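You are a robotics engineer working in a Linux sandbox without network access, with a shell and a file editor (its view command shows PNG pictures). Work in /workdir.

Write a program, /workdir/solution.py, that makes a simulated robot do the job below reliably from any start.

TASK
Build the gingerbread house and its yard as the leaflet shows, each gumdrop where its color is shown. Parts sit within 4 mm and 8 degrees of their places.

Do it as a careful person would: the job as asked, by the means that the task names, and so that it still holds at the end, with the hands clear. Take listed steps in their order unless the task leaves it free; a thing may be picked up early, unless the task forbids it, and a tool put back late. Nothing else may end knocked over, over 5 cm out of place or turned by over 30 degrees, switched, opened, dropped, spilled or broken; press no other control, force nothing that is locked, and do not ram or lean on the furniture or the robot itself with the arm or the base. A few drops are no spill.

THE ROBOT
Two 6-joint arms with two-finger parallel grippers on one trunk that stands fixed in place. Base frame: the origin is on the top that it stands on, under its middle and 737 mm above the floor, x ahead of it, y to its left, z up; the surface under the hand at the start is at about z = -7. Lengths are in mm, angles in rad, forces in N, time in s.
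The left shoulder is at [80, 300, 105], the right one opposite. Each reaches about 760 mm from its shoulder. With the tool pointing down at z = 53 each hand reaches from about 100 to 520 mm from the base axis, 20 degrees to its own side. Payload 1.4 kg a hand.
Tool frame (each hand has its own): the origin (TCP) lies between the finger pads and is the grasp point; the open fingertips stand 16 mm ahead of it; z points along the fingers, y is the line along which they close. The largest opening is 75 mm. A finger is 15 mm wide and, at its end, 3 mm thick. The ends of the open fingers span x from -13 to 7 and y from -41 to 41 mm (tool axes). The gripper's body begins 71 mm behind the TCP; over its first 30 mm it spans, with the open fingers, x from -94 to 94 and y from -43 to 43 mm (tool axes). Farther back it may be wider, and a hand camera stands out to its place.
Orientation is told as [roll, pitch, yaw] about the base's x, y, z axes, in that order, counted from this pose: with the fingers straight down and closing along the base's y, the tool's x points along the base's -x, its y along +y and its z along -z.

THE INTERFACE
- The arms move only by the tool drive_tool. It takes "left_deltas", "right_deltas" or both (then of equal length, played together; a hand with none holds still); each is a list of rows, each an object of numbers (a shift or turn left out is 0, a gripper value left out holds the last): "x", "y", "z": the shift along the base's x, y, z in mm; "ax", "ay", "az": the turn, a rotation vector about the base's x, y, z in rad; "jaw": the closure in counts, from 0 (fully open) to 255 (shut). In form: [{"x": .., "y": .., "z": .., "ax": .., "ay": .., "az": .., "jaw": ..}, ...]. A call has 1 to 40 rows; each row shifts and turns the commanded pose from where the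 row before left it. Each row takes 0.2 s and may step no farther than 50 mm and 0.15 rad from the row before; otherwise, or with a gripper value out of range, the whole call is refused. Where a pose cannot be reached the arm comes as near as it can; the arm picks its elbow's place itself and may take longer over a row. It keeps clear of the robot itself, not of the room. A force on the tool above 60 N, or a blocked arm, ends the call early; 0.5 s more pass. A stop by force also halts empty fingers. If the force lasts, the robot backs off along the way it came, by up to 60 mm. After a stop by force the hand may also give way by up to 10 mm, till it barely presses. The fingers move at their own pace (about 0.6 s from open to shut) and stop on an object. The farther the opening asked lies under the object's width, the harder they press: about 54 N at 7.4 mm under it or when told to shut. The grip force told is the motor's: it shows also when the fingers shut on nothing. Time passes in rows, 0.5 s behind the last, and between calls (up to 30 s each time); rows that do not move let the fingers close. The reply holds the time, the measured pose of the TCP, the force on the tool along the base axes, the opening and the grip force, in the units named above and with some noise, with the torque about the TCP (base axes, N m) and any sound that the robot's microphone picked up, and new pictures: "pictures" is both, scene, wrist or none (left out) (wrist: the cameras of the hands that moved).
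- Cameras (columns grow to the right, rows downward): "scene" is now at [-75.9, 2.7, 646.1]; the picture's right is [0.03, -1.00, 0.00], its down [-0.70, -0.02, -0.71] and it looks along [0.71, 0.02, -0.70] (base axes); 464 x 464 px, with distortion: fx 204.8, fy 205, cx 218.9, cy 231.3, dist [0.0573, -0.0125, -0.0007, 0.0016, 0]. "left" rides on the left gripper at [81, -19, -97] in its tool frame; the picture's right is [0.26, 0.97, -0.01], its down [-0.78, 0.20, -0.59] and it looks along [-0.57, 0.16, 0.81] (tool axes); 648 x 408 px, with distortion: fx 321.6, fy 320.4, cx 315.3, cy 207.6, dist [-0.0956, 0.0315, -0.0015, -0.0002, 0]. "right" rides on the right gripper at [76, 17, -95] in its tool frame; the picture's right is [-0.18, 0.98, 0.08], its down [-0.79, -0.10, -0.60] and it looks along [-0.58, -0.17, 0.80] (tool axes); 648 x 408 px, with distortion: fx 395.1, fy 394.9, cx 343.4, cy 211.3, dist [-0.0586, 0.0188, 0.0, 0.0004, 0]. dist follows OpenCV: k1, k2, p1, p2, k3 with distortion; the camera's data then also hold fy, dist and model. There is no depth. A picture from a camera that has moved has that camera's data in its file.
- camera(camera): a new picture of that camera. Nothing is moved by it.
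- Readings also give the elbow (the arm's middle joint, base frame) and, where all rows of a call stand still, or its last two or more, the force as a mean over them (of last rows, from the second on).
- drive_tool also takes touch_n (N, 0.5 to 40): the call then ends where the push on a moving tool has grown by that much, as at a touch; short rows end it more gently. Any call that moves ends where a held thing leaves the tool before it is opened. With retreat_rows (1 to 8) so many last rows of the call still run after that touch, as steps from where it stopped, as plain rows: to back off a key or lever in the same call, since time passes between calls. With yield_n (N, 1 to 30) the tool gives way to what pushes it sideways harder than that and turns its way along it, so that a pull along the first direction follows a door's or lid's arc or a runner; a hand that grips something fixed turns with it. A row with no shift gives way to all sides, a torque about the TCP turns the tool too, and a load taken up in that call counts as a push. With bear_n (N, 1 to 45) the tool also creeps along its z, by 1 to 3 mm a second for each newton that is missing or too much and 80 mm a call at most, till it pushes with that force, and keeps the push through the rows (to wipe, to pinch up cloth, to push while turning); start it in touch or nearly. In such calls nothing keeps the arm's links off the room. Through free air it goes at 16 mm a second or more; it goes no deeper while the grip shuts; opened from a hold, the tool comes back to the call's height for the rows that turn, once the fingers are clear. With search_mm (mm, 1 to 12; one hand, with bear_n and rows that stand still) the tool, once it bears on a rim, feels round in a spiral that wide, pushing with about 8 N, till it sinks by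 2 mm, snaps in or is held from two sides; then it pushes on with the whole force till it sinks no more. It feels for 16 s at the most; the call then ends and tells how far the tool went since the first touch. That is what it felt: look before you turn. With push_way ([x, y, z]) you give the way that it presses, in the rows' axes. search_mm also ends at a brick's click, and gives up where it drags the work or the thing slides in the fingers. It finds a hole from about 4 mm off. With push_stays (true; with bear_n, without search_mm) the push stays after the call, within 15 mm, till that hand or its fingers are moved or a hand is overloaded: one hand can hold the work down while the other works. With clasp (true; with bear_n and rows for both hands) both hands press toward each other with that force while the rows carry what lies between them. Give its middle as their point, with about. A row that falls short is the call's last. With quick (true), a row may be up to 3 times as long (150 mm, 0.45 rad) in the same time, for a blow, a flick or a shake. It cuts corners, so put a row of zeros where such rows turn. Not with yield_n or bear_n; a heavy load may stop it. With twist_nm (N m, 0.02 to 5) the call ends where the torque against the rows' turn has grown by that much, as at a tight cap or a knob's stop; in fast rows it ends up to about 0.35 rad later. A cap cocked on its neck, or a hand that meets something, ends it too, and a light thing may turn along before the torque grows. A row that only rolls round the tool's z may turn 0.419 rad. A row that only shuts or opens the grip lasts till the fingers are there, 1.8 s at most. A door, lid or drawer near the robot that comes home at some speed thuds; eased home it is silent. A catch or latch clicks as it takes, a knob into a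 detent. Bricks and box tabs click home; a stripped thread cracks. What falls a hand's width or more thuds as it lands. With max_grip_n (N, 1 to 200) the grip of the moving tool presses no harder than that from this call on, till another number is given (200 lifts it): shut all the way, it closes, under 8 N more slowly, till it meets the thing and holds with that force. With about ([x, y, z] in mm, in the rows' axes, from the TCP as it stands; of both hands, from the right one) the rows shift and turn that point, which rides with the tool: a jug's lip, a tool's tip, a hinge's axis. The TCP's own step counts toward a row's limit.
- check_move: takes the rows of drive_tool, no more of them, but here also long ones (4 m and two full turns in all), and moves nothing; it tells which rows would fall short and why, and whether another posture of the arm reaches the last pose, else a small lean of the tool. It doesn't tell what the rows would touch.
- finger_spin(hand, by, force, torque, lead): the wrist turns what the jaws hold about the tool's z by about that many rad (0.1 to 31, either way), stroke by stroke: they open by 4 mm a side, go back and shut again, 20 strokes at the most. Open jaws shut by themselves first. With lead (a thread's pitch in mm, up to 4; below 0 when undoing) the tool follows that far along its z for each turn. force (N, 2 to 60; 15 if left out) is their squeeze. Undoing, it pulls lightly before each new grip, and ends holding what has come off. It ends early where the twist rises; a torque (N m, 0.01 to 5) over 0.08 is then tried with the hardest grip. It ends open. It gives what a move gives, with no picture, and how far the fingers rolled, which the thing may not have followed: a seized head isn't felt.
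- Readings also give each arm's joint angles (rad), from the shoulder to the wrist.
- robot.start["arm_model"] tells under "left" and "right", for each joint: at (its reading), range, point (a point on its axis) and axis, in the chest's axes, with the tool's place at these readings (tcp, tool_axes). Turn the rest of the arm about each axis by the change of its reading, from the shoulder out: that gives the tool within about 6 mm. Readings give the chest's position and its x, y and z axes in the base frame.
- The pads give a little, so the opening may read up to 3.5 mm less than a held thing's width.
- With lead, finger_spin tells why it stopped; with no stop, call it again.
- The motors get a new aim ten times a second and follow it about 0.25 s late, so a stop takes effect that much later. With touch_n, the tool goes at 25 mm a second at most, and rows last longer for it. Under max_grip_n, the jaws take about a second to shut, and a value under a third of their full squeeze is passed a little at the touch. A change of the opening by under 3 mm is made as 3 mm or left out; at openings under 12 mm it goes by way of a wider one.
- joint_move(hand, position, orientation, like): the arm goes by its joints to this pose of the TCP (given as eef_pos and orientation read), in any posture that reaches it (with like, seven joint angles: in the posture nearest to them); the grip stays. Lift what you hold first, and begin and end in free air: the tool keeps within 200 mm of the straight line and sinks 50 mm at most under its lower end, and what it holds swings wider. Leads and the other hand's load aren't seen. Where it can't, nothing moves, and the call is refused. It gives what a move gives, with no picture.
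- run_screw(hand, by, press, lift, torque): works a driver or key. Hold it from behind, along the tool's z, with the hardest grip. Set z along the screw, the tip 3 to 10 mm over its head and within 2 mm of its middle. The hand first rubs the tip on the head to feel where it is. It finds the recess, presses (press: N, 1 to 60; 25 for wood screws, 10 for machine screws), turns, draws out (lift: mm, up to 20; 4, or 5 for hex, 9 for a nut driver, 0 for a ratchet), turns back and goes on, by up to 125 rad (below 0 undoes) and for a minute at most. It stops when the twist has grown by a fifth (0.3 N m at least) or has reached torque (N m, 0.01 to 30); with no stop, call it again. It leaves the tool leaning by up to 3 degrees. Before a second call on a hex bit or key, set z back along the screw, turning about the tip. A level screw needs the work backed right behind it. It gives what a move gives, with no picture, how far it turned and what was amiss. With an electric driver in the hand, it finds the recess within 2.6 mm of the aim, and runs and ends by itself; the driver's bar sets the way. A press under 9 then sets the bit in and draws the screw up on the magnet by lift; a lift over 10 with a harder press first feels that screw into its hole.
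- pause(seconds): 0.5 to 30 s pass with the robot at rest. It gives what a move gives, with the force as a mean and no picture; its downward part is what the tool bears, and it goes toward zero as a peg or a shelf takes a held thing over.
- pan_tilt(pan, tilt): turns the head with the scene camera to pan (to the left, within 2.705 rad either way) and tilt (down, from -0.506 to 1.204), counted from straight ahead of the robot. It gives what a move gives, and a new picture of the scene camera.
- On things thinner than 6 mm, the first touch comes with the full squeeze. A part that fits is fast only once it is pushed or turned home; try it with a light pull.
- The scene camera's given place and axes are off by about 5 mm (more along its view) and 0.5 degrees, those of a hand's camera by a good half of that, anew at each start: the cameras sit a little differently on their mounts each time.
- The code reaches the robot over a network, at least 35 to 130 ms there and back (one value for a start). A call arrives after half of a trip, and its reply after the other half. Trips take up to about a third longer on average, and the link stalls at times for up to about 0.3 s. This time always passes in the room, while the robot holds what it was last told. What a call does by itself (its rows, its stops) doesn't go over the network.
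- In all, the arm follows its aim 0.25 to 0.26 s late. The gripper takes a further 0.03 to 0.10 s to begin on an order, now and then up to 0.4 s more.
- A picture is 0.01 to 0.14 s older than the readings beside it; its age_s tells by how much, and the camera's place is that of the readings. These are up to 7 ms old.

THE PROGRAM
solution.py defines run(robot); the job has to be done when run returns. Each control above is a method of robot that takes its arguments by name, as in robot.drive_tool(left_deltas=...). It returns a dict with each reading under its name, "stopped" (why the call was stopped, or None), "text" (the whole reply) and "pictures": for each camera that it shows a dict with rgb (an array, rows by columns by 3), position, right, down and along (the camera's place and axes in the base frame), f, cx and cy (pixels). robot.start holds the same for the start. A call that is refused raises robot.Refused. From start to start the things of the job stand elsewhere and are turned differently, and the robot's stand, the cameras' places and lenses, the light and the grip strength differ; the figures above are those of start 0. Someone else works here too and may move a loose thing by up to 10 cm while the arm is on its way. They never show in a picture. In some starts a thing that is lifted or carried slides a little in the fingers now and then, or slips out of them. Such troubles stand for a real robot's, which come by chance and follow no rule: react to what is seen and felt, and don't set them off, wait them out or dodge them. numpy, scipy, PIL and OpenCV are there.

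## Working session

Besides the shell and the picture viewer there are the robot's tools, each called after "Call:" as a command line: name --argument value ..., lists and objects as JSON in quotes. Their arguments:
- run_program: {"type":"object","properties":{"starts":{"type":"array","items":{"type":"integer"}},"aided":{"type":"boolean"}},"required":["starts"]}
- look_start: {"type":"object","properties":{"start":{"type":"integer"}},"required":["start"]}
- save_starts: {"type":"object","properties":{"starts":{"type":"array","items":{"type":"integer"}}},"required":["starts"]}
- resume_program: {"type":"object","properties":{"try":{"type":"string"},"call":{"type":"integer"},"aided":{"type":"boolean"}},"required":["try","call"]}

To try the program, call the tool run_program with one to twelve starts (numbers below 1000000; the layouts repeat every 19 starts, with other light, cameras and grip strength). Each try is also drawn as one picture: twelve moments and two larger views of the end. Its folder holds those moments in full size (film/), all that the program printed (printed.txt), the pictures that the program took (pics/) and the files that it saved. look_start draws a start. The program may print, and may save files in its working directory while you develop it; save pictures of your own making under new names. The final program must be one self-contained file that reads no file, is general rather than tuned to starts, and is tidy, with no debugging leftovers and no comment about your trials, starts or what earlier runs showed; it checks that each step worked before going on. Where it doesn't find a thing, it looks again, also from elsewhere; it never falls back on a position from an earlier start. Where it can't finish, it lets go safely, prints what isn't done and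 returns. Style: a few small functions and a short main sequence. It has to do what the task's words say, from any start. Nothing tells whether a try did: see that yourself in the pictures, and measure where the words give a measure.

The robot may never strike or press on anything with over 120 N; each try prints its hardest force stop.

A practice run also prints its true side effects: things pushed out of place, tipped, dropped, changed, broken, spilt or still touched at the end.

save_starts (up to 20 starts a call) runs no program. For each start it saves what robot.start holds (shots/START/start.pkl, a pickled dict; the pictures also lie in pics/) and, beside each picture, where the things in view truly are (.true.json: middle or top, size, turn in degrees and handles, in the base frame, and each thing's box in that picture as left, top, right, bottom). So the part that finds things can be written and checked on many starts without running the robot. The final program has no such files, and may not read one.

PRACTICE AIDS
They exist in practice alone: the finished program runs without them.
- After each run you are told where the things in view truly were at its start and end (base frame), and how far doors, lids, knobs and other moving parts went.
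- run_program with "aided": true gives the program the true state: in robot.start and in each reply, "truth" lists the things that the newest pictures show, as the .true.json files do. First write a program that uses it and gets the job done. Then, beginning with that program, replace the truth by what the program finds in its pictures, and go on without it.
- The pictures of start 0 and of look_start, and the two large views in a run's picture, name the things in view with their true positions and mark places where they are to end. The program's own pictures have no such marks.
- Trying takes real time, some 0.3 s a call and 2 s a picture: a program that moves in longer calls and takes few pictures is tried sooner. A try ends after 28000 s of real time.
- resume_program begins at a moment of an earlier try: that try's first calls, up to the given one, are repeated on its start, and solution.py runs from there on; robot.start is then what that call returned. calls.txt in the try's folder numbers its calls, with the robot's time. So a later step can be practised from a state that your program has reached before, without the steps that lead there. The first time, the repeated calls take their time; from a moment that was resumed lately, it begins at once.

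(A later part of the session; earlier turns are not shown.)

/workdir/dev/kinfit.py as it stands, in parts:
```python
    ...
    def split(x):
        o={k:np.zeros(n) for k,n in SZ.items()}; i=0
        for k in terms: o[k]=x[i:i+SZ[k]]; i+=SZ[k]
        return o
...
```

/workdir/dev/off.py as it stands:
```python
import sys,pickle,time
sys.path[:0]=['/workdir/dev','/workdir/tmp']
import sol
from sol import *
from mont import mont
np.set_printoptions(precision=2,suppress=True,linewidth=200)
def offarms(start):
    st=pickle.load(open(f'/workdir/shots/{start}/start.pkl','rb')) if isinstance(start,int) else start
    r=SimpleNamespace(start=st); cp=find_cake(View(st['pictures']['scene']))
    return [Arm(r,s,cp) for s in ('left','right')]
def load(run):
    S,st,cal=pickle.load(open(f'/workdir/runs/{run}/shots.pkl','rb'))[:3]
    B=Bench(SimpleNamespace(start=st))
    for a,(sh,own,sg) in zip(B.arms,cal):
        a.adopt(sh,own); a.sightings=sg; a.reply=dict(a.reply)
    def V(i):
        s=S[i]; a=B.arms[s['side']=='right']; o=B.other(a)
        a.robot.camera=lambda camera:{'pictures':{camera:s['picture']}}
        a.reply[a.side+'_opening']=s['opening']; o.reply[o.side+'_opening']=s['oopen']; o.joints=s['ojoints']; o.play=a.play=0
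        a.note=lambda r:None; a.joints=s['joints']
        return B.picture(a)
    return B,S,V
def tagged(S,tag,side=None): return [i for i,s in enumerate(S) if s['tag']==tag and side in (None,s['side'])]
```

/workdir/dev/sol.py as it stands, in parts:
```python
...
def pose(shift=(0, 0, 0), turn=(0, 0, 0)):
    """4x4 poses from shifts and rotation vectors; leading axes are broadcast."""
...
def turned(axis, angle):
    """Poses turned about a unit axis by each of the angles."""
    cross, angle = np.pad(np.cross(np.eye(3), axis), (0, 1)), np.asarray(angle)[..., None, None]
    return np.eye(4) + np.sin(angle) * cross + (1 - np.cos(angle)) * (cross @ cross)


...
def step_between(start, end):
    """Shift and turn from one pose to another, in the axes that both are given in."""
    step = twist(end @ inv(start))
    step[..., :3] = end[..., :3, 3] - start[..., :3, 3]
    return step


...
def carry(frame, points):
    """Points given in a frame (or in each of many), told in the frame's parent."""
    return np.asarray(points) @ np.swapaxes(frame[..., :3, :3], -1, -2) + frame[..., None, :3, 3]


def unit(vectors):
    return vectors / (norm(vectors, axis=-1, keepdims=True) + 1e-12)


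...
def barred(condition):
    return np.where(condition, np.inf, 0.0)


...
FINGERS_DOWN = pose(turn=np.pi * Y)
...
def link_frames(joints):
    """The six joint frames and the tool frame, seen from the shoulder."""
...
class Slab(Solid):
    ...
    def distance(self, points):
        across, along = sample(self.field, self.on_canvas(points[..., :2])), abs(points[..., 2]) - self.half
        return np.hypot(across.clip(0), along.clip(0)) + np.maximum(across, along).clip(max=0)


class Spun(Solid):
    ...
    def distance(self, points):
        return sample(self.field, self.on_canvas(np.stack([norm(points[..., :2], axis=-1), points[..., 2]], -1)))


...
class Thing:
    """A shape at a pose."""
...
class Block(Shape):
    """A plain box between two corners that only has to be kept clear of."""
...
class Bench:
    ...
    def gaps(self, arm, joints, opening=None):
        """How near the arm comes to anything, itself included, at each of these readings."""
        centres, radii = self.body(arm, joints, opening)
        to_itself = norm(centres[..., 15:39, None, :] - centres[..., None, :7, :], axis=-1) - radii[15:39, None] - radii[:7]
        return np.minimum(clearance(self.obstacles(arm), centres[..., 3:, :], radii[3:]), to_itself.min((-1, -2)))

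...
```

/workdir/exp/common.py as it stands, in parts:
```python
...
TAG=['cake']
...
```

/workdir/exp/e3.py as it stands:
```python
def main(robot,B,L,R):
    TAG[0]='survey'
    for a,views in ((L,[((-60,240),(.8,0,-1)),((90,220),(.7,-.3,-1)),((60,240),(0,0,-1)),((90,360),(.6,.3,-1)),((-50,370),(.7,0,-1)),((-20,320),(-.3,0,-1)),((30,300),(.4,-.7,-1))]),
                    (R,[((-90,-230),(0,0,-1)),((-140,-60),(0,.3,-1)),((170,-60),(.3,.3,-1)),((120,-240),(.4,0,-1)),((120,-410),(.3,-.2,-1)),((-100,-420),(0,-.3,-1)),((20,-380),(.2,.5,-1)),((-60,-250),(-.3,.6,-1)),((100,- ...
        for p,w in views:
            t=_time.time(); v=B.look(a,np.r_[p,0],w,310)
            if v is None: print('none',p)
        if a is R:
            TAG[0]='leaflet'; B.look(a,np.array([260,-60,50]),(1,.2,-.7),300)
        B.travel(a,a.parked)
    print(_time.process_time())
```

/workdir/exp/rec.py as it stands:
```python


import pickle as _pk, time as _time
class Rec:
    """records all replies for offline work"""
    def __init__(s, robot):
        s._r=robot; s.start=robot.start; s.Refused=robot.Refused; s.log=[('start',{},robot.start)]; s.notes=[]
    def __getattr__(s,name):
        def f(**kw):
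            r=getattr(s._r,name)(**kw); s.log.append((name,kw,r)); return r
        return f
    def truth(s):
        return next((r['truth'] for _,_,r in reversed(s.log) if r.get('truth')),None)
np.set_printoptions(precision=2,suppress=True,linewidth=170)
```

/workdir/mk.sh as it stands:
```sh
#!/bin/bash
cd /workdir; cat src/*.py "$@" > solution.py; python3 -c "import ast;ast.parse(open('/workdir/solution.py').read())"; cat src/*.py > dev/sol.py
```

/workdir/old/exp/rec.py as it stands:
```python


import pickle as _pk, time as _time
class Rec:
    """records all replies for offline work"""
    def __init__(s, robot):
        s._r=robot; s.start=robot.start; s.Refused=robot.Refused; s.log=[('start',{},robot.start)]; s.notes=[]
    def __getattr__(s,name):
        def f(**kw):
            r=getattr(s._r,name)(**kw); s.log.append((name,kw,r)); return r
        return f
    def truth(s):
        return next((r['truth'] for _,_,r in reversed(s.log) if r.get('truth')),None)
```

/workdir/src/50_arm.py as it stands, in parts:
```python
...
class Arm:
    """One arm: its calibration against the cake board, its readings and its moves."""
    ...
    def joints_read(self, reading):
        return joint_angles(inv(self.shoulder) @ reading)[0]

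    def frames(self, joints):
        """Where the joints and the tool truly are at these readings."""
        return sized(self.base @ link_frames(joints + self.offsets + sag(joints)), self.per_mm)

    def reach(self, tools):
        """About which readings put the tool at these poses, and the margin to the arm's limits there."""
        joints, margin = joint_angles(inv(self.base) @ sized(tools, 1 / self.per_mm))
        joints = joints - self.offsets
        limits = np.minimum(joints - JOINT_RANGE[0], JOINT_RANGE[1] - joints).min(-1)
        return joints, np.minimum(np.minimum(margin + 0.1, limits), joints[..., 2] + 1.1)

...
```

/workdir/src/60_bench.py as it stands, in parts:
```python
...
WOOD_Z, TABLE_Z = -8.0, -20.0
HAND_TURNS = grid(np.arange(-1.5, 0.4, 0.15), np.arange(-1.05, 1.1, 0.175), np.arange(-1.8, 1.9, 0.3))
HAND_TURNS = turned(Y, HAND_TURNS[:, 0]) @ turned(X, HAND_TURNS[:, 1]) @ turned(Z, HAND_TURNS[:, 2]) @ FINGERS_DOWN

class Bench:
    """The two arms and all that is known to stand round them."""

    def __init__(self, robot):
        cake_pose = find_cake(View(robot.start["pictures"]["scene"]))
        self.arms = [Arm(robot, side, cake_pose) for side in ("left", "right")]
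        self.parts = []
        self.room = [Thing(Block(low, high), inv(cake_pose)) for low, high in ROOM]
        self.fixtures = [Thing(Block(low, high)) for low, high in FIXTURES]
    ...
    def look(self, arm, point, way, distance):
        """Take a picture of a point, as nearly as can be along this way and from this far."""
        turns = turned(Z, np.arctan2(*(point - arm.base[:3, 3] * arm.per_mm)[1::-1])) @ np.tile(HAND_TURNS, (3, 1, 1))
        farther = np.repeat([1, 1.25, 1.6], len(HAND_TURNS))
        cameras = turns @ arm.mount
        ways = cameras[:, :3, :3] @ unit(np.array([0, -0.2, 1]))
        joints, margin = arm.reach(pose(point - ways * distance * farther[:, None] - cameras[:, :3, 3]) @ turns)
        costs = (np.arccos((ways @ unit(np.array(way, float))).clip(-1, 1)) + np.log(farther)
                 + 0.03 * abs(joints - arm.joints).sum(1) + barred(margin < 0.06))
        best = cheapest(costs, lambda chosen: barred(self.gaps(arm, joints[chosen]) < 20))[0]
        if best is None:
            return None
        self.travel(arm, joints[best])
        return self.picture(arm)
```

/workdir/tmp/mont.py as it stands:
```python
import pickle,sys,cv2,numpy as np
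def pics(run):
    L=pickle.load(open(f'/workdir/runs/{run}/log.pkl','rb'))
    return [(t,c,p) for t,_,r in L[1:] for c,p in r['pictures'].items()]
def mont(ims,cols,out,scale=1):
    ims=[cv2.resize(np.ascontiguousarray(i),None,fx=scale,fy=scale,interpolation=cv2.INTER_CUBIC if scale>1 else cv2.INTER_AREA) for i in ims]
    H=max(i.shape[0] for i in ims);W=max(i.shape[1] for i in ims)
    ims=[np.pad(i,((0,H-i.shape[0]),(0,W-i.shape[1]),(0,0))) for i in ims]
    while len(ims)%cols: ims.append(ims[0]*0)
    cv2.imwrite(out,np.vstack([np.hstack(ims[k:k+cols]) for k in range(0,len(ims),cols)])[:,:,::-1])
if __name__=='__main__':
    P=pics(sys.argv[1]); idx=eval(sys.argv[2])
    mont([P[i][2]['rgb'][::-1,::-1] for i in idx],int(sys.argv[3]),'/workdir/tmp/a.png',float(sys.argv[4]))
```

View /workdir/tmp/a.png

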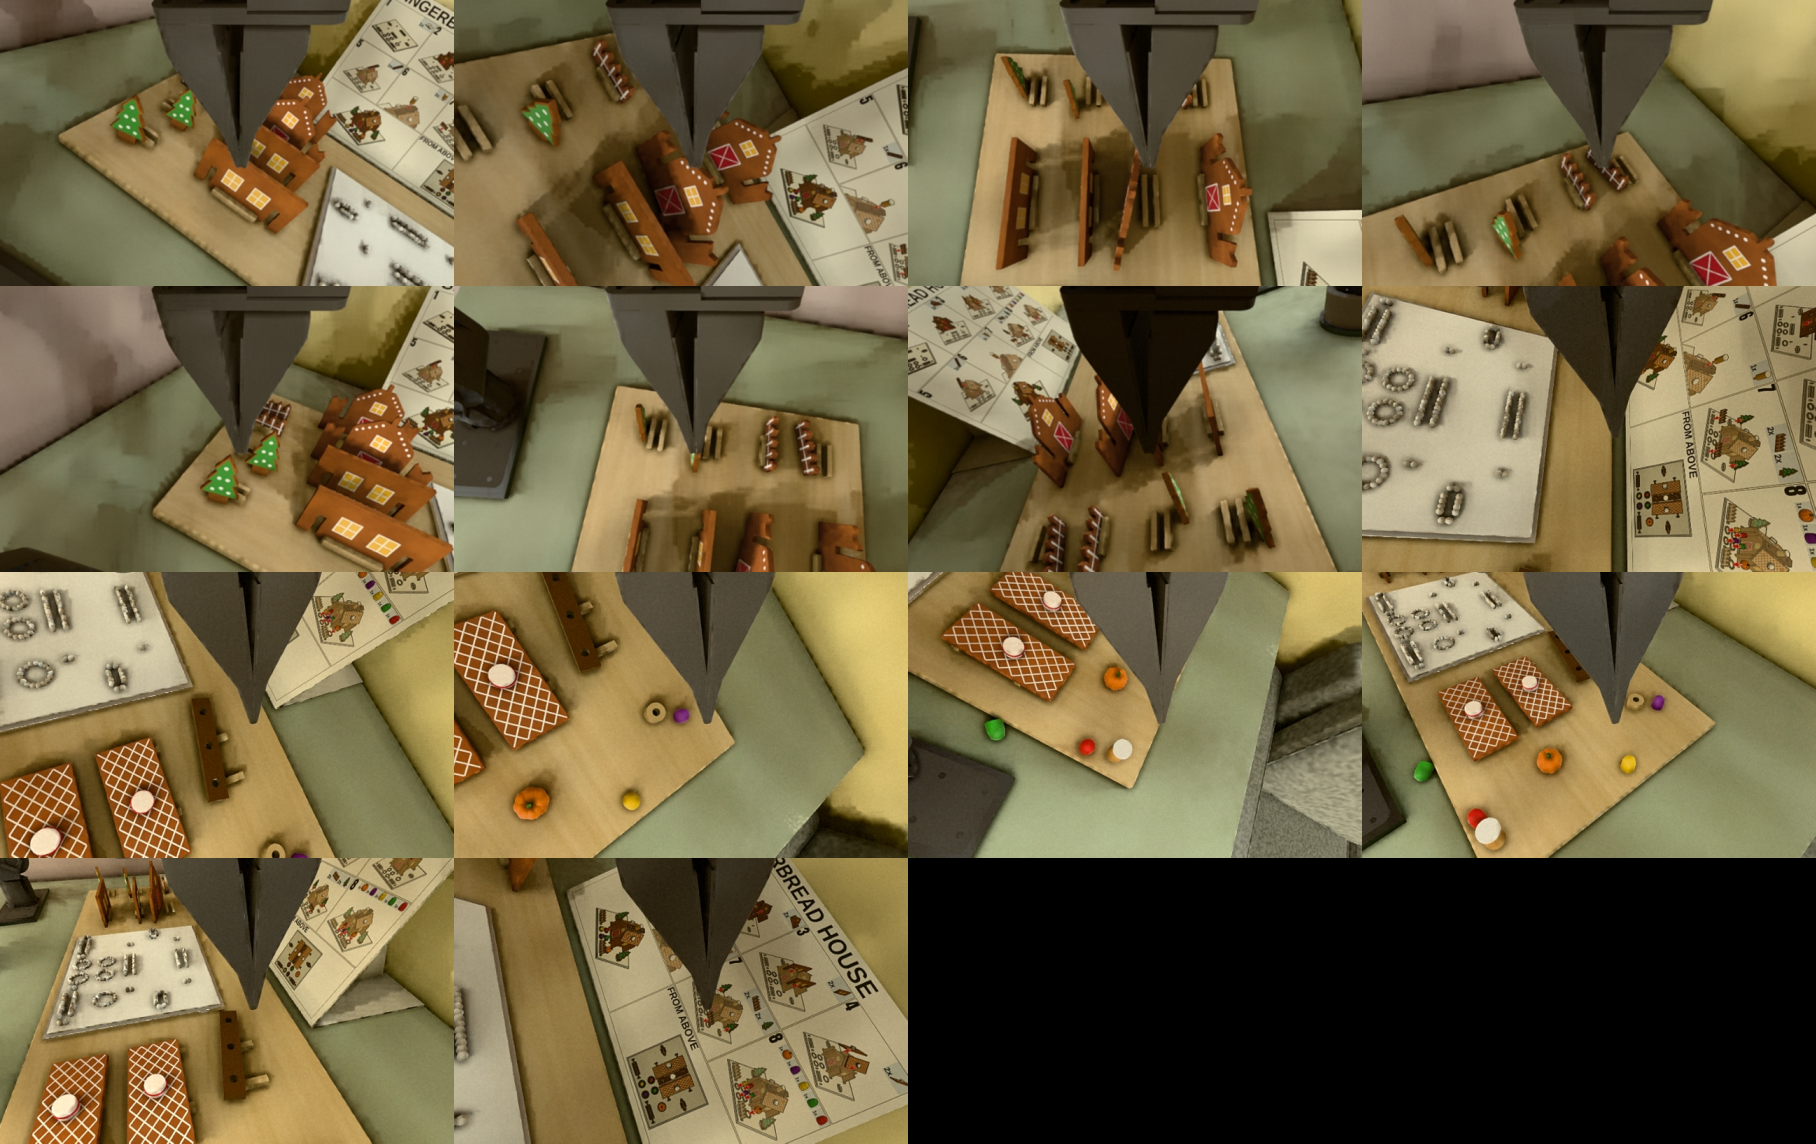

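```bash
cd /workdir && python3 - <<'E'
p='/workdir/src/60_bench.py'; s=open(p).read()
a=s.index("HAND_TURNS = grid"); b=s.index("class Bench")
s=s[:a]+'''

def viewpoints(count=12000):
    """Ways to look at a point: the hand's turn, the point's direction from the camera, a factor on the distance."""
    rng = np.random.default_rng(0)
    pitch, side, roll, farther = rng.uniform((-1.5, -1.1, -2, -0.3), (0.4, 1.1, 2, 0.5), (count, 4)).T
    spots = rng.choice(unit(np.array([(0, -0.25, 1), (0.4, -0.13, 1), (-0.4, -0.13, 1)])), count)
    return turned(Y, pitch) @ turned(X, side) @ turned(Z, roll) @ FINGERS_DOWN, spots, np.exp(farther)


HAND_TURNS, SPOTS, FARTHER = viewpoints()


'''+s[b:]
a=s.index("        turns = turned(Z, np.arctan2"); b=s.index("        best = cheapest")
s=s[:a]+'''        turns = turned(Z, np.arctan2(*(point - arm.base[:3, 3] * arm.per_mm)[1::-1])) @ HAND_TURNS
        cameras = turns @ arm.mount
        ways = np.einsum("nij,nj->ni", cameras[:, :3, :3], SPOTS)
        joints, margin = arm.reach(pose(point - ways * distance * FARTHER[:, None] - cameras[:, :3, 3]) @ turns)
        costs = (np.arccos((ways @ unit(np.array(way, float))).clip(-1, 1)) + abs(np.log(FARTHER))
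                 + 0.02 * abs(joints - arm.joints).sum(1) + barred(margin < 0.06))
'''+s[b:]
s=s.replace("15:39","15:37")
open(p,'w').write(s)
E
cat >> exp/e3.py <<'E'
    if abs(robot.start['head pan, tilt'][0]+.237)<.002:
        TAG[0]='close'; B.unexplored=B.unexplored[:1]
        Wc=inv(pose([301,-104,12],np.radians(-5)*Z)); loc=lambda p:carry(Wc,[p])[0]/1.03
        B.unexplored.append(Thing(Block((-200, -520, -20), (220, 0, 18))))
        for a,p,w,d in ((L,(464,121,90),(1,-.2,-.5),170),(L,(464,121,90),(1,-.6,-.5),170),(L,(250,285,45),(1,0,-.5),150),(R,(161,-491,25),(0,-1,-.2),110),(R,(161,-491,25),(1,-1,-.2),110),(R,(317,-520,13),(1,-1,-.2),100),(R,(249,-458,17),(1,-1,-.2),100),(R,(297,-351,22),(0,0,-1),190),(R,(383,-327,17),(0,0,-1),190),(R,(297,-351,22),(1,0,-.2),120)):
            B.look(a,loc(p),w,d)
E
./mk.sh exp/rec.py exp/common.py exp/e3.py
```

```text
(no output)
```

Call:
run_program --starts '[22,0,6,9,36,8]' --aided true

```text
start 22: the program crashed; ended at 190 s after 81 calls; force stops 0; side effects: none; picture: runs/013_start22/film.png
truly, at the start (base frame, mm): gingerbread gable middle [369.0, 129.0, 59.0], turned 74.0 degrees; gingerbread wall middle [257.0, 138.0, 36.0], turned 85.0 degrees; gingerbread fence middle [407.0, 273.0, 20.0], turned 86.0 degrees; gingerbread tree middle [250.0, 285.0, 39.0], turned 99.0 degrees; gingerbread roof middle [219.0, -345.0, 22.0], turned 84.0 degrees; gingerbread gable middle [464.0, 121.0, 59.0], turned 85.0 degrees; gingerbread wall middle [326.0, 132.0, 36.0], turned 85.0 degrees; gingerbread fence middle [451.0, 272.0, 20.0], turned 97.0 degrees; gingerbread tree middle [314.0, 253.0, 39.0], turned 97.0 degrees; gingerbread roof middle [297.0, -351.0, 22.0], turned 86.0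 degrees; chocolate ridge middle [383.0, -327.0, 17.0], turned 74.0 degrees; wafer chimney middle [161.0, -491.0, 25.0], turned 3.0 degrees; red gumdrop middle [158.0, -461.0, 13.0], turned -49.0 degrees; purple gumdrop middle [420.0, -482.0, 13.0], turned -32.0 degrees; pastry work board middle [336.0, -107.0, 4.0], turned -95.0 degrees; iced cake board middle [301.0, -104.0, 12.0], turned -95.0 degrees
truly, at the end (base frame, mm): gingerbread gable middle [369.0, 129.0, 59.0], turned 74.0 degrees; gingerbread wall middle [257.0, 138.0, 36.0], turned 85.0 degrees; gingerbread fence middle [407.0, 273.0, 20.0], turned 86.0 degrees; gingerbread tree middle [250.0, 285.0, 39.0], turned 99.0 degrees; gingerbread roof middle [219.0, -345.0, 22.0], turned 84.0 degrees; gingerbread gable middle [464.0, 121.0, 59.0], turned 85.0 degrees; gingerbread wall middle [326.0, 132.0, 36.0], turned 85.0 degrees; gingerbread fence middle [451.0, 272.0, 20.0], turned 97.0 degrees; gingerbread tree middle [314.0, 253.0, 39.0], turned 97.0 degrees; gingerbread roof middle [297.0, -351.0, 22.0], turned 86.0 degrees; chocolate ridge middle [383.0, -327.0, 17.0], turned 74.0 degrees; yellow gumdrop middle [317.0, -520.0, 13.0], turned 33.0 degrees; purple gumdrop middle [420.0, -482.0, 13.0], turned -32.0 degrees; marzipan pumpkin middle [249.0, -458.0, 17.0], turned -71.0 degrees; iced cake board middle [301.0, -104.0, 12.0], turned -95.0 degrees; pastry work board middle [336.0, -107.0, 4.0], turned -95.0 degrees
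left [0.49 0.51 0.61 0.53 0.51 0.52 0.57 0.47 0.59] 1.0318315770402566
skip 1
skip 7
right [0.64 0.65 0.65 0.63 0.64 0.61 0.62] 1.031089424830405
[0.36 0.41 0.24 0.39 0.36 0.44 0.26 0.52 0.56 0.2  0.4  0.67 0.35 0.79 0.27 0.28]
6.106439163
Traceback (most recent call last):
  File "solution.py", line 917, in run
    B=startup(robot); main(robot,B,*B.arms)
                      ~~~~^^^^^^^^^^^^^^^^^
  File "solution.py", line 936, in main
    B.look(a,loc(p),w,d)
    ~~~~~~^^^^^^^^^^^^^^
  File "solution.py", line 869, in look
    self.travel(arm, joints[best])
    ~~~~~~~~~~~^^^^^^^^^^^^^^^^^^^
  File "solution.py", line 850, in travel
    raise Trouble(f"the {arm.side} arm was stopped on its way")
<run_path>.Trouble: the left arm was stopped on its way

start 0: the program ran to its end; ended at 205 s after 80 calls; force stops 0; side effects: none; picture: runs/013_start0/film.png
truly, at the start (base frame, mm): gingerbread gable middle [415.0, 282.0, 55.0], turned 89.0 degrees; gingerbread wall middle [293.0, 291.0, 34.0], turned 81.0 degrees; gingerbread fence middle [472.0, 393.0, 18.0], turned 87.0 degrees; gingerbread tree middle [348.0, 405.0, 37.0], turned 93.0 degrees; gingerbread roof middle [254.0, -152.0, 21.0], turned 83.0 degrees; gingerbread gable middle [485.0, 268.0, 55.0], turned 80.0 degrees; gingerbread wall middle [352.0, 299.0, 34.0], turned 92.0 degrees; gingerbread fence middle [532.0, 385.0, 18.0], turned 75.0 degrees; gingerbread tree middle [385.0, 405.0, 37.0], turned 83.0 degrees; gingerbread roof middle [330.0, -168.0, 21.0], turned -104.0 degrees; chocolate ridge middle [425.0, -184.0, 16.0], turned 79.0 degrees; wafer chimney middle [287.0, -250.0, 24.0], turned -72.0 degrees; red gumdrop middle [501.0, -281.0, 1.0], turned -177.0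 degrees; green gumdrop middle [357.0, -304.0, 12.0], turned 151.0 degrees; yellow gumdrop middle [287.0, -362.0, 0.0], turned -25.0 degrees; purple gumdrop middle [383.0, -176.0, 12.0], turned 52.0 degrees
truly, at the end (base frame, mm): gingerbread gable middle [415.0, 282.0, 55.0], turned 89.0 degrees; gingerbread wall middle [293.0, 291.0, 34.0], turned 81.0 degrees; gingerbread fence middle [472.0, 393.0, 18.0], turned 87.0 degrees; gingerbread tree middle [348.0, 405.0, 37.0], turned 93.0 degrees; gingerbread roof middle [254.0, -152.0, 21.0], turned 83.0 degrees; gingerbread gable middle [485.0, 268.0, 55.0], turned 80.0 degrees; gingerbread wall middle [352.0, 299.0, 34.0], turned 92.0 degrees; gingerbread fence middle [532.0, 385.0, 18.0], turned 75.0 degrees; gingerbread tree middle [385.0, 405.0, 37.0], turned 83.0 degrees; gingerbread roof middle [330.0, -168.0, 21.0], turned -104.0 degrees; chocolate ridge middle [425.0, -184.0, 16.0], turned 79.0 degrees; wafer chimney middle [287.0, -250.0, 24.0], turned -72.0 degrees; green gumdrop middle [357.0, -304.0, 12.0], turned 151.0 degrees; yellow gumdrop middle [287.0, -362.0, 0.0], turned -25.0 degrees; purple gumdrop middle [383.0, -176.0, 12.0], turned 52.0 degrees; marzipan pumpkin middle [358.0, -374.0, 5.0], turned 104.0 degrees
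left [0.6  0.62 0.65 0.64 0.61 0.63 0.65 0.61 0.65] 0.9608856922725171
right [0.51 0.51 0.55 0.59 0.54 0.54 0.51 0.54 0.5 ] 0.9600260392984568
[0.17 0.4  0.17 0.4  0.27 0.18 0.21 0.39 0.25 0.4  0.33 0.23 0.4  0.33 0.15 0.25 0.46 0.56]
6.725104537

start 6: the program ran to its end; ended at 211 s after 79 calls; force stops 0; side effects: none; picture: runs/013_start6/film.png
truly, at the start (base frame, mm): gingerbread gable middle [333.0, 216.0, 56.0], turned 90.0 degrees; gingerbread wall middle [214.0, 206.0, 34.0], turned -88.0 degrees; gingerbread fence middle [328.0, 342.0, 18.0], turned 89.0 degrees; gingerbread tree middle [213.0, 340.0, 37.0], turned 91.0 degrees; gingerbread roof middle [234.0, -250.0, 20.0], turned 98.0 degrees; gingerbread gable middle [433.0, 201.0, 56.0], turned 96.0 degrees; gingerbread wall middle [281.0, 207.0, 34.0], turned 91.0 degrees; gingerbread fence middle [414.0, 342.0, 18.0], turned 90.0 degrees; gingerbread tree middle [294.0, 328.0, 37.0], turned 99.0 degrees; gingerbread roof middle [319.0, -236.0, 20.0], turned 98.0 degrees; chocolate ridge middle [384.0, -253.0, 15.0], turned 87.0 degrees; wafer chimney middle [175.0, -246.0, 23.0], turned -81.0 degrees; red gumdrop middle [487.0, -395.0, -1.0], turned -90.0 degrees; yellow gumdrop middle [453.0, -165.0, 12.0], turned 102.0 degrees; purple gumdrop middle [425.0, -249.0, 12.0], turned 40.0 degrees; marzipan pumpkin middle [164.0, -459.0, 5.0], turned 145.0 degrees
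truly, at the end (base frame, mm): gingerbread gable middle [333.0, 216.0, 56.0], turned 90.0 degrees; gingerbread wall middle [214.0, 206.0, 34.0], turned -88.0 degrees; gingerbread fence middle [328.0, 342.0, 18.0], turned 89.0 degrees; gingerbread tree middle [213.0, 340.0, 37.0], turned 91.0 degrees; gingerbread roof middle [234.0, -250.0, 20.0], turned 98.0 degrees; gingerbread gable middle [433.0, 201.0, 56.0], turned 96.0 degrees; gingerbread wall middle [281.0, 207.0, 34.0], turned 91.0 degrees; gingerbread fence middle [414.0, 342.0, 18.0], turned 90.0 degrees; gingerbread tree middle [294.0, 328.0, 37.0], turned 99.0 degrees; gingerbread roof middle [319.0, -236.0, 20.0], turned 98.0 degrees; chocolate ridge middle [384.0, -253.0, 15.0], turned 87.0 degrees; wafer chimney middle [175.0, -246.0, 23.0], turned -81.0 degrees; red gumdrop middle [487.0, -395.0, -1.0], turned -90.0 degrees; green gumdrop middle [215.0, -374.0, 12.0], turned -42.0 degrees; yellow gumdrop middle [453.0, -165.0, 12.0], turned 102.0 degrees; purple gumdrop middle [425.0, -249.0, 12.0], turned 40.0 degrees
left [0.33 0.43 0.5  0.48 0.45 0.46 0.5  0.46 0.5 ] 0.997679306441929
skip 1
right [0.51 0.53 0.53 0.56 0.55 0.51 0.56 0.52] 0.9974460736355435
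[0.43 0.43 0.37 0.41 0.52 0.48 0.64 0.43 0.37 0.38 0.58 0.37 0.69 0.28 0.22 0.35]
6.434368018

start 9: the program ran to its end; ended at 217 s after 81 calls; force stops 0; side effects: none; picture: runs/013_start9/film.png
truly, at the start (base frame, mm): gingerbread gable middle [450.0, 278.0, 60.0], turned 84.0 degrees; gingerbread wall middle [329.0, 284.0, 39.0], turned 83.0 degrees; gingerbread fence middle [484.0, 406.0, 22.0], turned 99.0 degrees; gingerbread tree middle [354.0, 423.0, 42.0], turned 70.0 degrees; gingerbread roof middle [275.0, -144.0, 25.0], turned 89.0 degrees; gingerbread gable middle [516.0, 271.0, 60.0], turned 84.0 degrees; gingerbread wall middle [363.0, 290.0, 39.0], turned 85.0 degrees; gingerbread fence middle [531.0, 403.0, 22.0], turned 84.0 degrees; gingerbread tree middle [397.0, 409.0, 42.0], turned 80.0 degrees; gingerbread roof middle [360.0, -151.0, 25.0], turned 73.0 degrees; chocolate ridge middle [446.0, -163.0, 20.0], turned -124.0 degrees; wafer chimney middle [365.0, -251.0, 28.0], turned 99.0 degrees; red gumdrop middle [515.0, -151.0, 16.0], turned -157.0 degrees; green gumdrop middle [193.0, -86.0, 3.0], turned -100.0 degrees; yellow gumdrop middle [427.0, -353.0, 16.0], turned 66.0 degrees; purple gumdrop middle [484.0, -273.0, 16.0], turned -121.0 degrees
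truly, at the end (base frame, mm): gingerbread gable middle [450.0, 278.0, 60.0], turned 84.0 degrees; gingerbread wall middle [329.0, 284.0, 39.0], turned 83.0 degrees; gingerbread fence middle [484.0, 406.0, 22.0], turned 99.0 degrees; gingerbread tree middle [354.0, 423.0, 42.0], turned 70.0 degrees; gingerbread roof middle [275.0, -144.0, 25.0], turned 89.0 degrees; gingerbread gable middle [516.0, 271.0, 60.0], turned 84.0 degrees; gingerbread wall middle [363.0, 290.0, 39.0], turned 85.0 degrees; gingerbread fence middle [531.0, 403.0, 22.0], turned 84.0 degrees; gingerbread tree middle [397.0, 409.0, 42.0], turned 80.0 degrees; gingerbread roof middle [360.0, -151.0, 25.0], turned 73.0 degrees; chocolate ridge middle [446.0, -163.0, 20.0], turned -124.0 degrees; wafer chimney middle [365.0, -251.0, 28.0], turned 99.0 degrees; green gumdrop middle [193.0, -86.0, 3.0], turned -100.0 degrees; marzipan pumpkin middle [234.0, -378.0, 9.0], turned -147.0 degrees; iced cake board middle [354.0, 59.0, 15.0], turned -96.0 degrees; pastry work board middle [387.0, 55.0, 8.0], turned -96.0 degrees
left [0.62 0.63 0.71 0.64 0.61 0.62 0.65 0.63 0.66] 0.9907731100349862
right [0.52 0.5  0.57 0.58 0.55 0.55 0.49 0.53 0.51] 0.9897306877160353
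[0.36 0.37 0.23 0.33 0.18 0.49 0.28 0.33 0.23 0.16 0.36 0.2  0.28 0.19 0.2  0.28 0.18 0.3 ]
6.779596616

start 36: the program ran to its end; ended at 192 s after 79 calls; force stops 0; side effects: none; picture: runs/013_start36/film.png
truly, at the start (base frame, mm): gingerbread gable middle [390.0, 181.0, 55.0], turned -90.0 degrees; gingerbread wall middle [274.0, 180.0, 34.0], turned -87.0 degrees; gingerbread fence middle [392.0, 323.0, 18.0], turned -91.0 degrees; gingerbread tree middle [275.0, 311.0, 37.0], turned 94.0 degrees; gingerbread roof middle [236.0, -267.0, 21.0], turned 90.0 degrees; gingerbread gable middle [455.0, 180.0, 55.0], turned -90.0 degrees; gingerbread wall middle [325.0, 182.0, 34.0], turned 89.0 degrees; gingerbread fence middle [476.0, 307.0, 18.0], turned 93.0 degrees; gingerbread tree middle [327.0, 313.0, 37.0], turned 89.0 degrees; gingerbread roof middle [330.0, -258.0, 21.0], turned -87.0 degrees; chocolate ridge middle [424.0, -247.0, 16.0], turned 96.0 degrees; red gumdrop middle [464.0, -402.0, 12.0], turned -99.0 degrees; green gumdrop middle [380.0, -329.0, 12.0], turned 63.0 degrees; yellow gumdrop middle [457.0, -452.0, 12.0], turned -92.0 degrees; purple gumdrop middle [485.0, -252.0, 12.0], turned 65.0 degrees; marzipan pumpkin middle [403.0, -374.0, 16.0], turned -23.0 degrees
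truly, at the end (base frame, mm): gingerbread gable middle [390.0, 181.0, 55.0], turned -90.0 degrees; gingerbread wall middle [274.0, 180.0, 34.0], turned -87.0 degrees; gingerbread fence middle [392.0, 323.0, 18.0], turned -91.0 degrees; gingerbread tree middle [275.0, 311.0, 37.0], turned 94.0 degrees; gingerbread roof middle [236.0, -267.0, 21.0], turned 90.0 degrees; gingerbread gable middle [455.0, 180.0, 55.0], turned -90.0 degrees; gingerbread wall middle [325.0, 182.0, 34.0], turned 89.0 degrees; gingerbread fence middle [476.0, 307.0, 18.0], turned 93.0 degrees; gingerbread tree middle [327.0, 313.0, 37.0], turned 89.0 degrees; gingerbread roof middle [330.0, -258.0, 21.0], turned -87.0 degrees; chocolate ridge middle [424.0, -247.0, 16.0], turned 96.0 degrees; wafer chimney middle [169.0, -361.0, 12.0], turned -48.0 degrees; red gumdrop middle [464.0, -402.0, 12.0], turned -99.0 degrees; green gumdrop middle [380.0, -329.0, 12.0], turned 63.0 degrees; yellow gumdrop middle [457.0, -452.0, 12.0], turned -92.0 degrees; purple gumdrop middle [485.0, -252.0, 12.0], turned 65.0 degrees
left [0.41 0.45 0.5  0.5  0.46 0.47 0.49 0.44 0.53] 0.9689846945387288
skip 1
right [0.49 0.49 0.49 0.52 0.53 0.52 0.49 0.44] 0.9678011795151136
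[0.88 0.63 0.22 0.42 0.26 0.36 0.39 0.53 0.32 0.37 0.23 0.42 0.23 0.79 0.31 0.19 0.34]
6.435008681

start 8: the program ran to its end; ended at 198 s after 80 calls; force stops 0; side effects: none; picture: runs/013_start8/film.png
truly, at the start (base frame, mm): gingerbread gable middle [356.0, 233.0, 61.0], turned 91.0 degrees; gingerbread wall middle [220.0, 232.0, 39.0], turned 91.0 degrees; gingerbread fence middle [341.0, 352.0, 23.0], turned 94.0 degrees; gingerbread roof middle [241.0, -235.0, 25.0], turned 103.0 degrees; gingerbread gable middle [424.0, 234.0, 61.0], turned 91.0 degrees; gingerbread wall middle [288.0, 233.0, 39.0], turned -90.0 degrees; gingerbread fence middle [437.0, 360.0, 23.0], turned 89.0 degrees; gingerbread tree middle [268.0, 390.0, 42.0], turned 86.0 degrees; gingerbread roof middle [325.0, -217.0, 25.0], turned 88.0 degrees; chocolate ridge middle [395.0, -211.0, 20.0], turned 101.0 degrees; red gumdrop middle [414.0, -374.0, 16.0], turned -27.0 degrees; yellow gumdrop middle [478.0, -385.0, 16.0], turned 123.0 degrees; purple gumdrop middle [318.0, -410.0, 16.0], turned -164.0 degrees; pastry work board middle [320.0, 0.0, 8.0], turned -89.0 degrees; gingerbread house leaflet middle [593.0, 27.0, 127.0], turned -89.0 degrees; iced cake board middle [286.0, -1.0, 15.0], turned -89.0 degrees
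truly, at the end (base frame, mm): gingerbread gable middle [356.0, 233.0, 61.0], turned 91.0 degrees; gingerbread wall middle [220.0, 232.0, 39.0], turned 91.0 degrees; gingerbread fence middle [341.0, 352.0, 23.0], turned 94.0 degrees; gingerbread tree middle [198.0, 375.0, 42.0], turned 81.0 degrees; gingerbread roof middle [241.0, -235.0, 25.0], turned 103.0 degrees; gingerbread gable middle [424.0, 234.0, 61.0], turned 91.0 degrees; gingerbread wall middle [288.0, 233.0, 39.0], turned -90.0 degrees; gingerbread fence middle [437.0, 360.0, 23.0], turned 89.0 degrees; gingerbread tree middle [268.0, 390.0, 42.0], turned 86.0 degrees; gingerbread roof middle [325.0, -217.0, 25.0], turned 88.0 degrees; chocolate ridge middle [395.0, -211.0, 20.0], turned 101.0 degrees; wafer chimney middle [250.0, -441.0, 16.0], turned -74.0 degrees; red gumdrop middle [414.0, -374.0, 16.0], turned -27.0 degrees; green gumdrop middle [466.0, -234.0, 16.0], turned -44.0 degrees; yellow gumdrop middle [478.0, -385.0, 16.0], turned 123.0 degrees; purple gumdrop middle [318.0, -410.0, 16.0], turned -164.0 degrees
left [0.51 0.54 0.62 0.58 0.56 0.56 0.59 0.53 0.63] 1.0114883205958118
right [0.64 0.6  0.66 0.67 0.65 0.65 0.59 0.65 0.63] 1.0117701377164967
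[0.68 0.4  0.36 0.49 0.22 0.35 0.45 1.08 0.56 0.38 0.28 0.34 0.48 0.27 0.44 0.22 0.4  0.68]
6.740056116
```

```bash
cd /workdir; tail -4 runs/013_start22/calls.txt | cut -c1-400; cat > dev/t4.py <<'E'
from off import *
ims=[]
for r in (0,6,9,36,8):
    B,S,V=load(f'013_start{r}')
    I=tagged(S,'survey')
    ims+=[V(I[i]).rgb[::-1,::-1] for i in (0,2,12,13)]
mont(ims,4,'/workdir/tmp/a.png',.7)
B,S,V=load('013_start22'); L,R=B.arms
for a in B.arms: a.joints=a.parked
Wc=inv(pose([301,-104,12],np.radians(-5)*Z)); loc=lambda p:carry(Wc,[p])[0]/1.03
B.travel=lambda a,q:print(q); B.picture=lambda a:0
B.look(L,loc((464,121,90)),(1,-.2,-.5),170); B.look(L,loc((464,121,90)),(1,-.6,-.5),170); B.look(L,loc((250,285,45)),(1,0,-.5),150); print(tagged(S,'close'))
E
cd dev; OMP_NUM_THREADS=1 python3 t4.py
```

```text
78 180.4 s drive_tool
79 180.4 s camera
80 188.4 s drive_tool
81 189.9 s drive_tool
[-0.49  0.29 -0.19 -0.49  0.1  -0.12]
[-0.26  0.09  0.12 -0.72 -0.33 -0.24]
[-0.33 -0.33  0.4  -0.11  0.13  0.04]
[33, 34]
```

View /workdir/tmp/a.png

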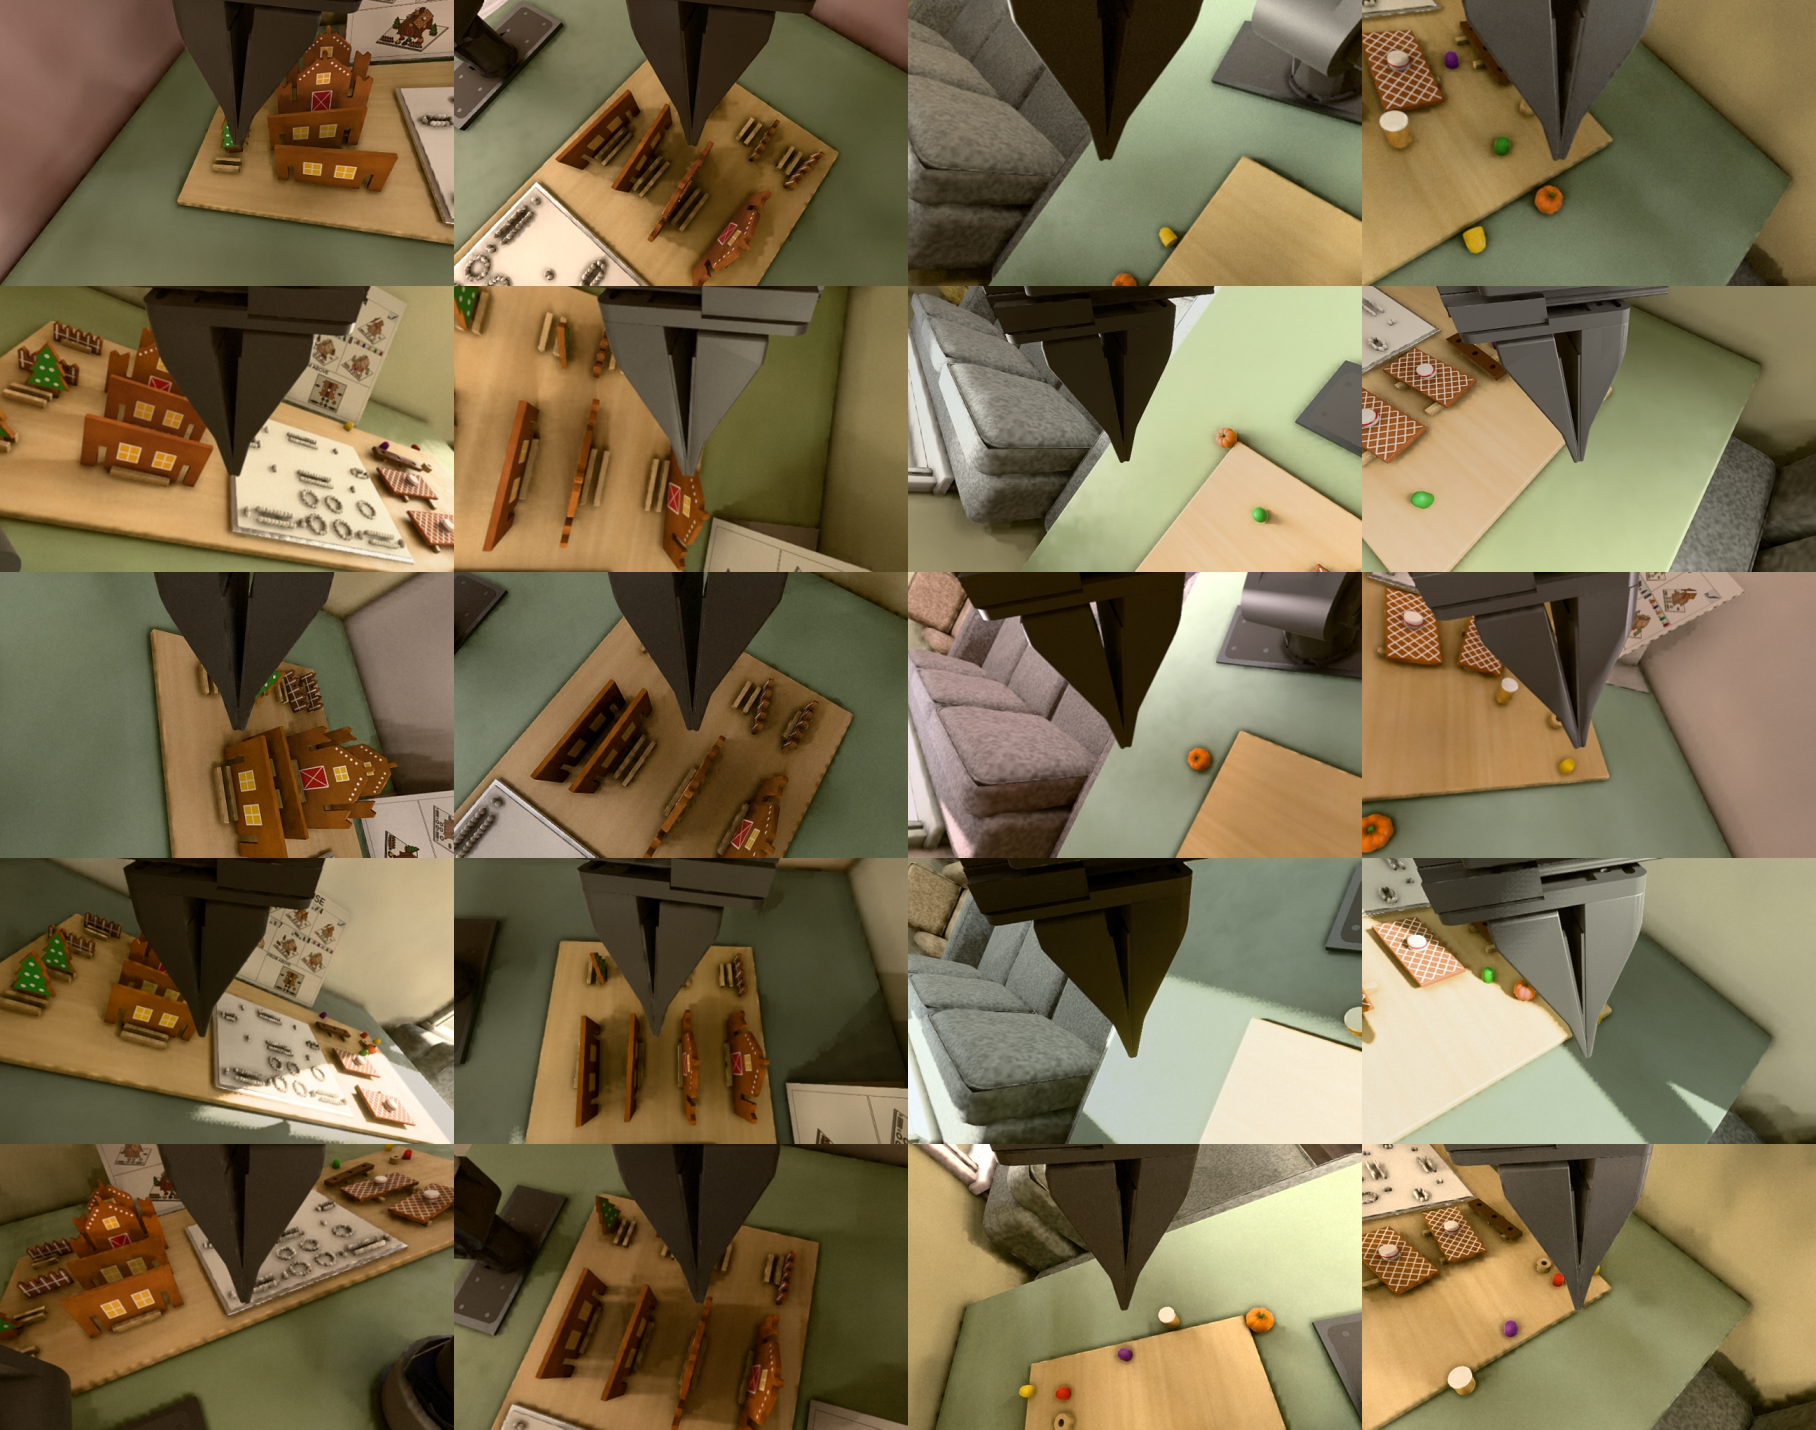

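```bash
cd /workdir && cat >> exp/common.py <<'E'
_send=Arm.send
def _s(arm,rows,**kw):
    ok=_send(arm,rows,**kw)
    if not ok: print('  STOP',arm.side,arm.reply['stopped'],[l[:230] for l in arm.reply['text'].split('\n') if not l.startswith(('left_','right_','chest','head','time','truth')) and 'joints allow' not in l])
    return ok
Arm.send=_s
E
cat > exp/e4.py <<'E'
def main(robot,B,L,R):
    rng=np.random.default_rng(1); out=[]
    while len(out)<150:
        a=B.arms[len(out)%2]
        q=rng.uniform((-1,-.9,-.3,-1.6,-1.1,-2),(1,.6,1.4,-.05,1.1,2))
        if a.frames(q)[6,2,3]<-20 or B.gaps(a,q)>24: continue
        path=np.linspace(a.joints_read(a.aim),q,31); T=a.shoulder@link_frames(path)[:,6]
        if norm(link_frames(q)[6,:2,3])>230: continue
        r=robot.check_move(**{a.side+'_deltas':[dict(zip(("x", "y", "z", "ax", "ay", "az"), map(float, s))) for s in step_between(T[:-1],T[1:])]})
        out.append((a.side,path,r['text']))
    _pk.dump(out,open('self.pkl','wb'))
    TAG[0]='close'; B.unexplored=B.unexplored[:1]
    Wc=inv(pose([301,-104,12],np.radians(-5)*Z)); loc=lambda p:carry(Wc,[p])[0]/1.03
    B.unexplored.append(Thing(Block((-200, -520, -20), (220, 0, 18))))
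    for a,p,w,d in ((L,(250,285,45),(1,0,-.5),150),(R,(161,-491,25),(0,-1,-.2),110),(R,(161,-491,25),(1,-1,-.2),110),(R,(317,-520,13),(1,-1,-.2),100),(R,(249,-458,17),(1,-1,-.2),100),(R,(297,-351,22),(0,0,-1),190),(R,(383,-327,17),(0,0,-1),190),(R,(297,-351,22),(1,0,-.2),120)):
        try: B.look(a,loc(p),w,d)
        except Trouble as e: print(e)
E
./mk.sh exp/rec.py exp/common.py exp/e4.py
```

```text
(no output)
```

Call:
run_program --starts '[22]' --aided true

```text
start 22: the program ran to its end; ended at 155 s after 206 calls; force stops 0; side effects: none; picture: runs/014_start22/film.png
truly, at the start (base frame, mm): gingerbread gable middle [369.0, 129.0, 59.0], turned 74.0 degrees; gingerbread wall middle [257.0, 138.0, 36.0], turned 85.0 degrees; gingerbread fence middle [407.0, 273.0, 20.0], turned 86.0 degrees; gingerbread tree middle [250.0, 285.0, 39.0], turned 99.0 degrees; gingerbread roof middle [219.0, -345.0, 22.0], turned 84.0 degrees; gingerbread gable middle [464.0, 121.0, 59.0], turned 85.0 degrees; gingerbread wall middle [326.0, 132.0, 36.0], turned 85.0 degrees; gingerbread fence middle [451.0, 272.0, 20.0], turned 97.0 degrees; gingerbread tree middle [314.0, 253.0, 39.0], turned 97.0 degrees; gingerbread roof middle [297.0, -351.0, 22.0], turned 86.0 degrees; chocolate ridge middle [383.0, -327.0, 17.0], turned 74.0 degrees; wafer chimney middle [161.0, -491.0, 25.0], turned 3.0 degrees; red gumdrop middle [158.0, -461.0, 13.0], turned -49.0 degrees; purple gumdrop middle [420.0, -482.0, 13.0], turned -32.0 degrees; pastry work board middle [336.0, -107.0, 4.0], turned -95.0 degrees; iced cake board middle [301.0, -104.0, 12.0], turned -95.0 degrees
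truly, at the end (base frame, mm): gingerbread gable middle [369.0, 129.0, 59.0], turned 74.0 degrees; gingerbread wall middle [257.0, 138.0, 36.0], turned 85.0 degrees; gingerbread fence middle [407.0, 273.0, 20.0], turned 86.0 degrees; gingerbread tree middle [250.0, 285.0, 39.0], turned 99.0 degrees; gingerbread roof middle [219.0, -345.0, 22.0], turned 84.0 degrees; gingerbread gable middle [464.0, 121.0, 59.0], turned 85.0 degrees; gingerbread wall middle [326.0, 132.0, 36.0], turned 85.0 degrees; gingerbread fence middle [451.0, 272.0, 20.0], turned 97.0 degrees; gingerbread tree middle [314.0, 253.0, 39.0], turned 97.0 degrees; gingerbread roof middle [297.0, -351.0, 22.0], turned 86.0 degrees; chocolate ridge middle [383.0, -327.0, 17.0], turned 74.0 degrees; purple gumdrop middle [420.0, -482.0, 13.0], turned -32.0 degrees; iced cake board middle [301.0, -104.0, 12.0], turned -95.0 degrees; pastry work board middle [336.0, -107.0, 4.0], turned -95.0 degrees; gingerbread house leaflet middle [616.0, -116.0, 122.0], turned -95.0 degrees
left [0.48 0.5  0.61 0.55 0.51 0.53 0.56 0.49 0.59] 1.0302011427185287
skip 1
skip 7
right [0.64 0.66 0.67 0.64 0.64 0.6  0.61] 1.0307149689595079
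[0.55 0.47 0.27 0.41 0.26 0.42 0.28 0.69 0.65 0.08 0.21 0.61 0.33 0.36 0.31 0.26]
```

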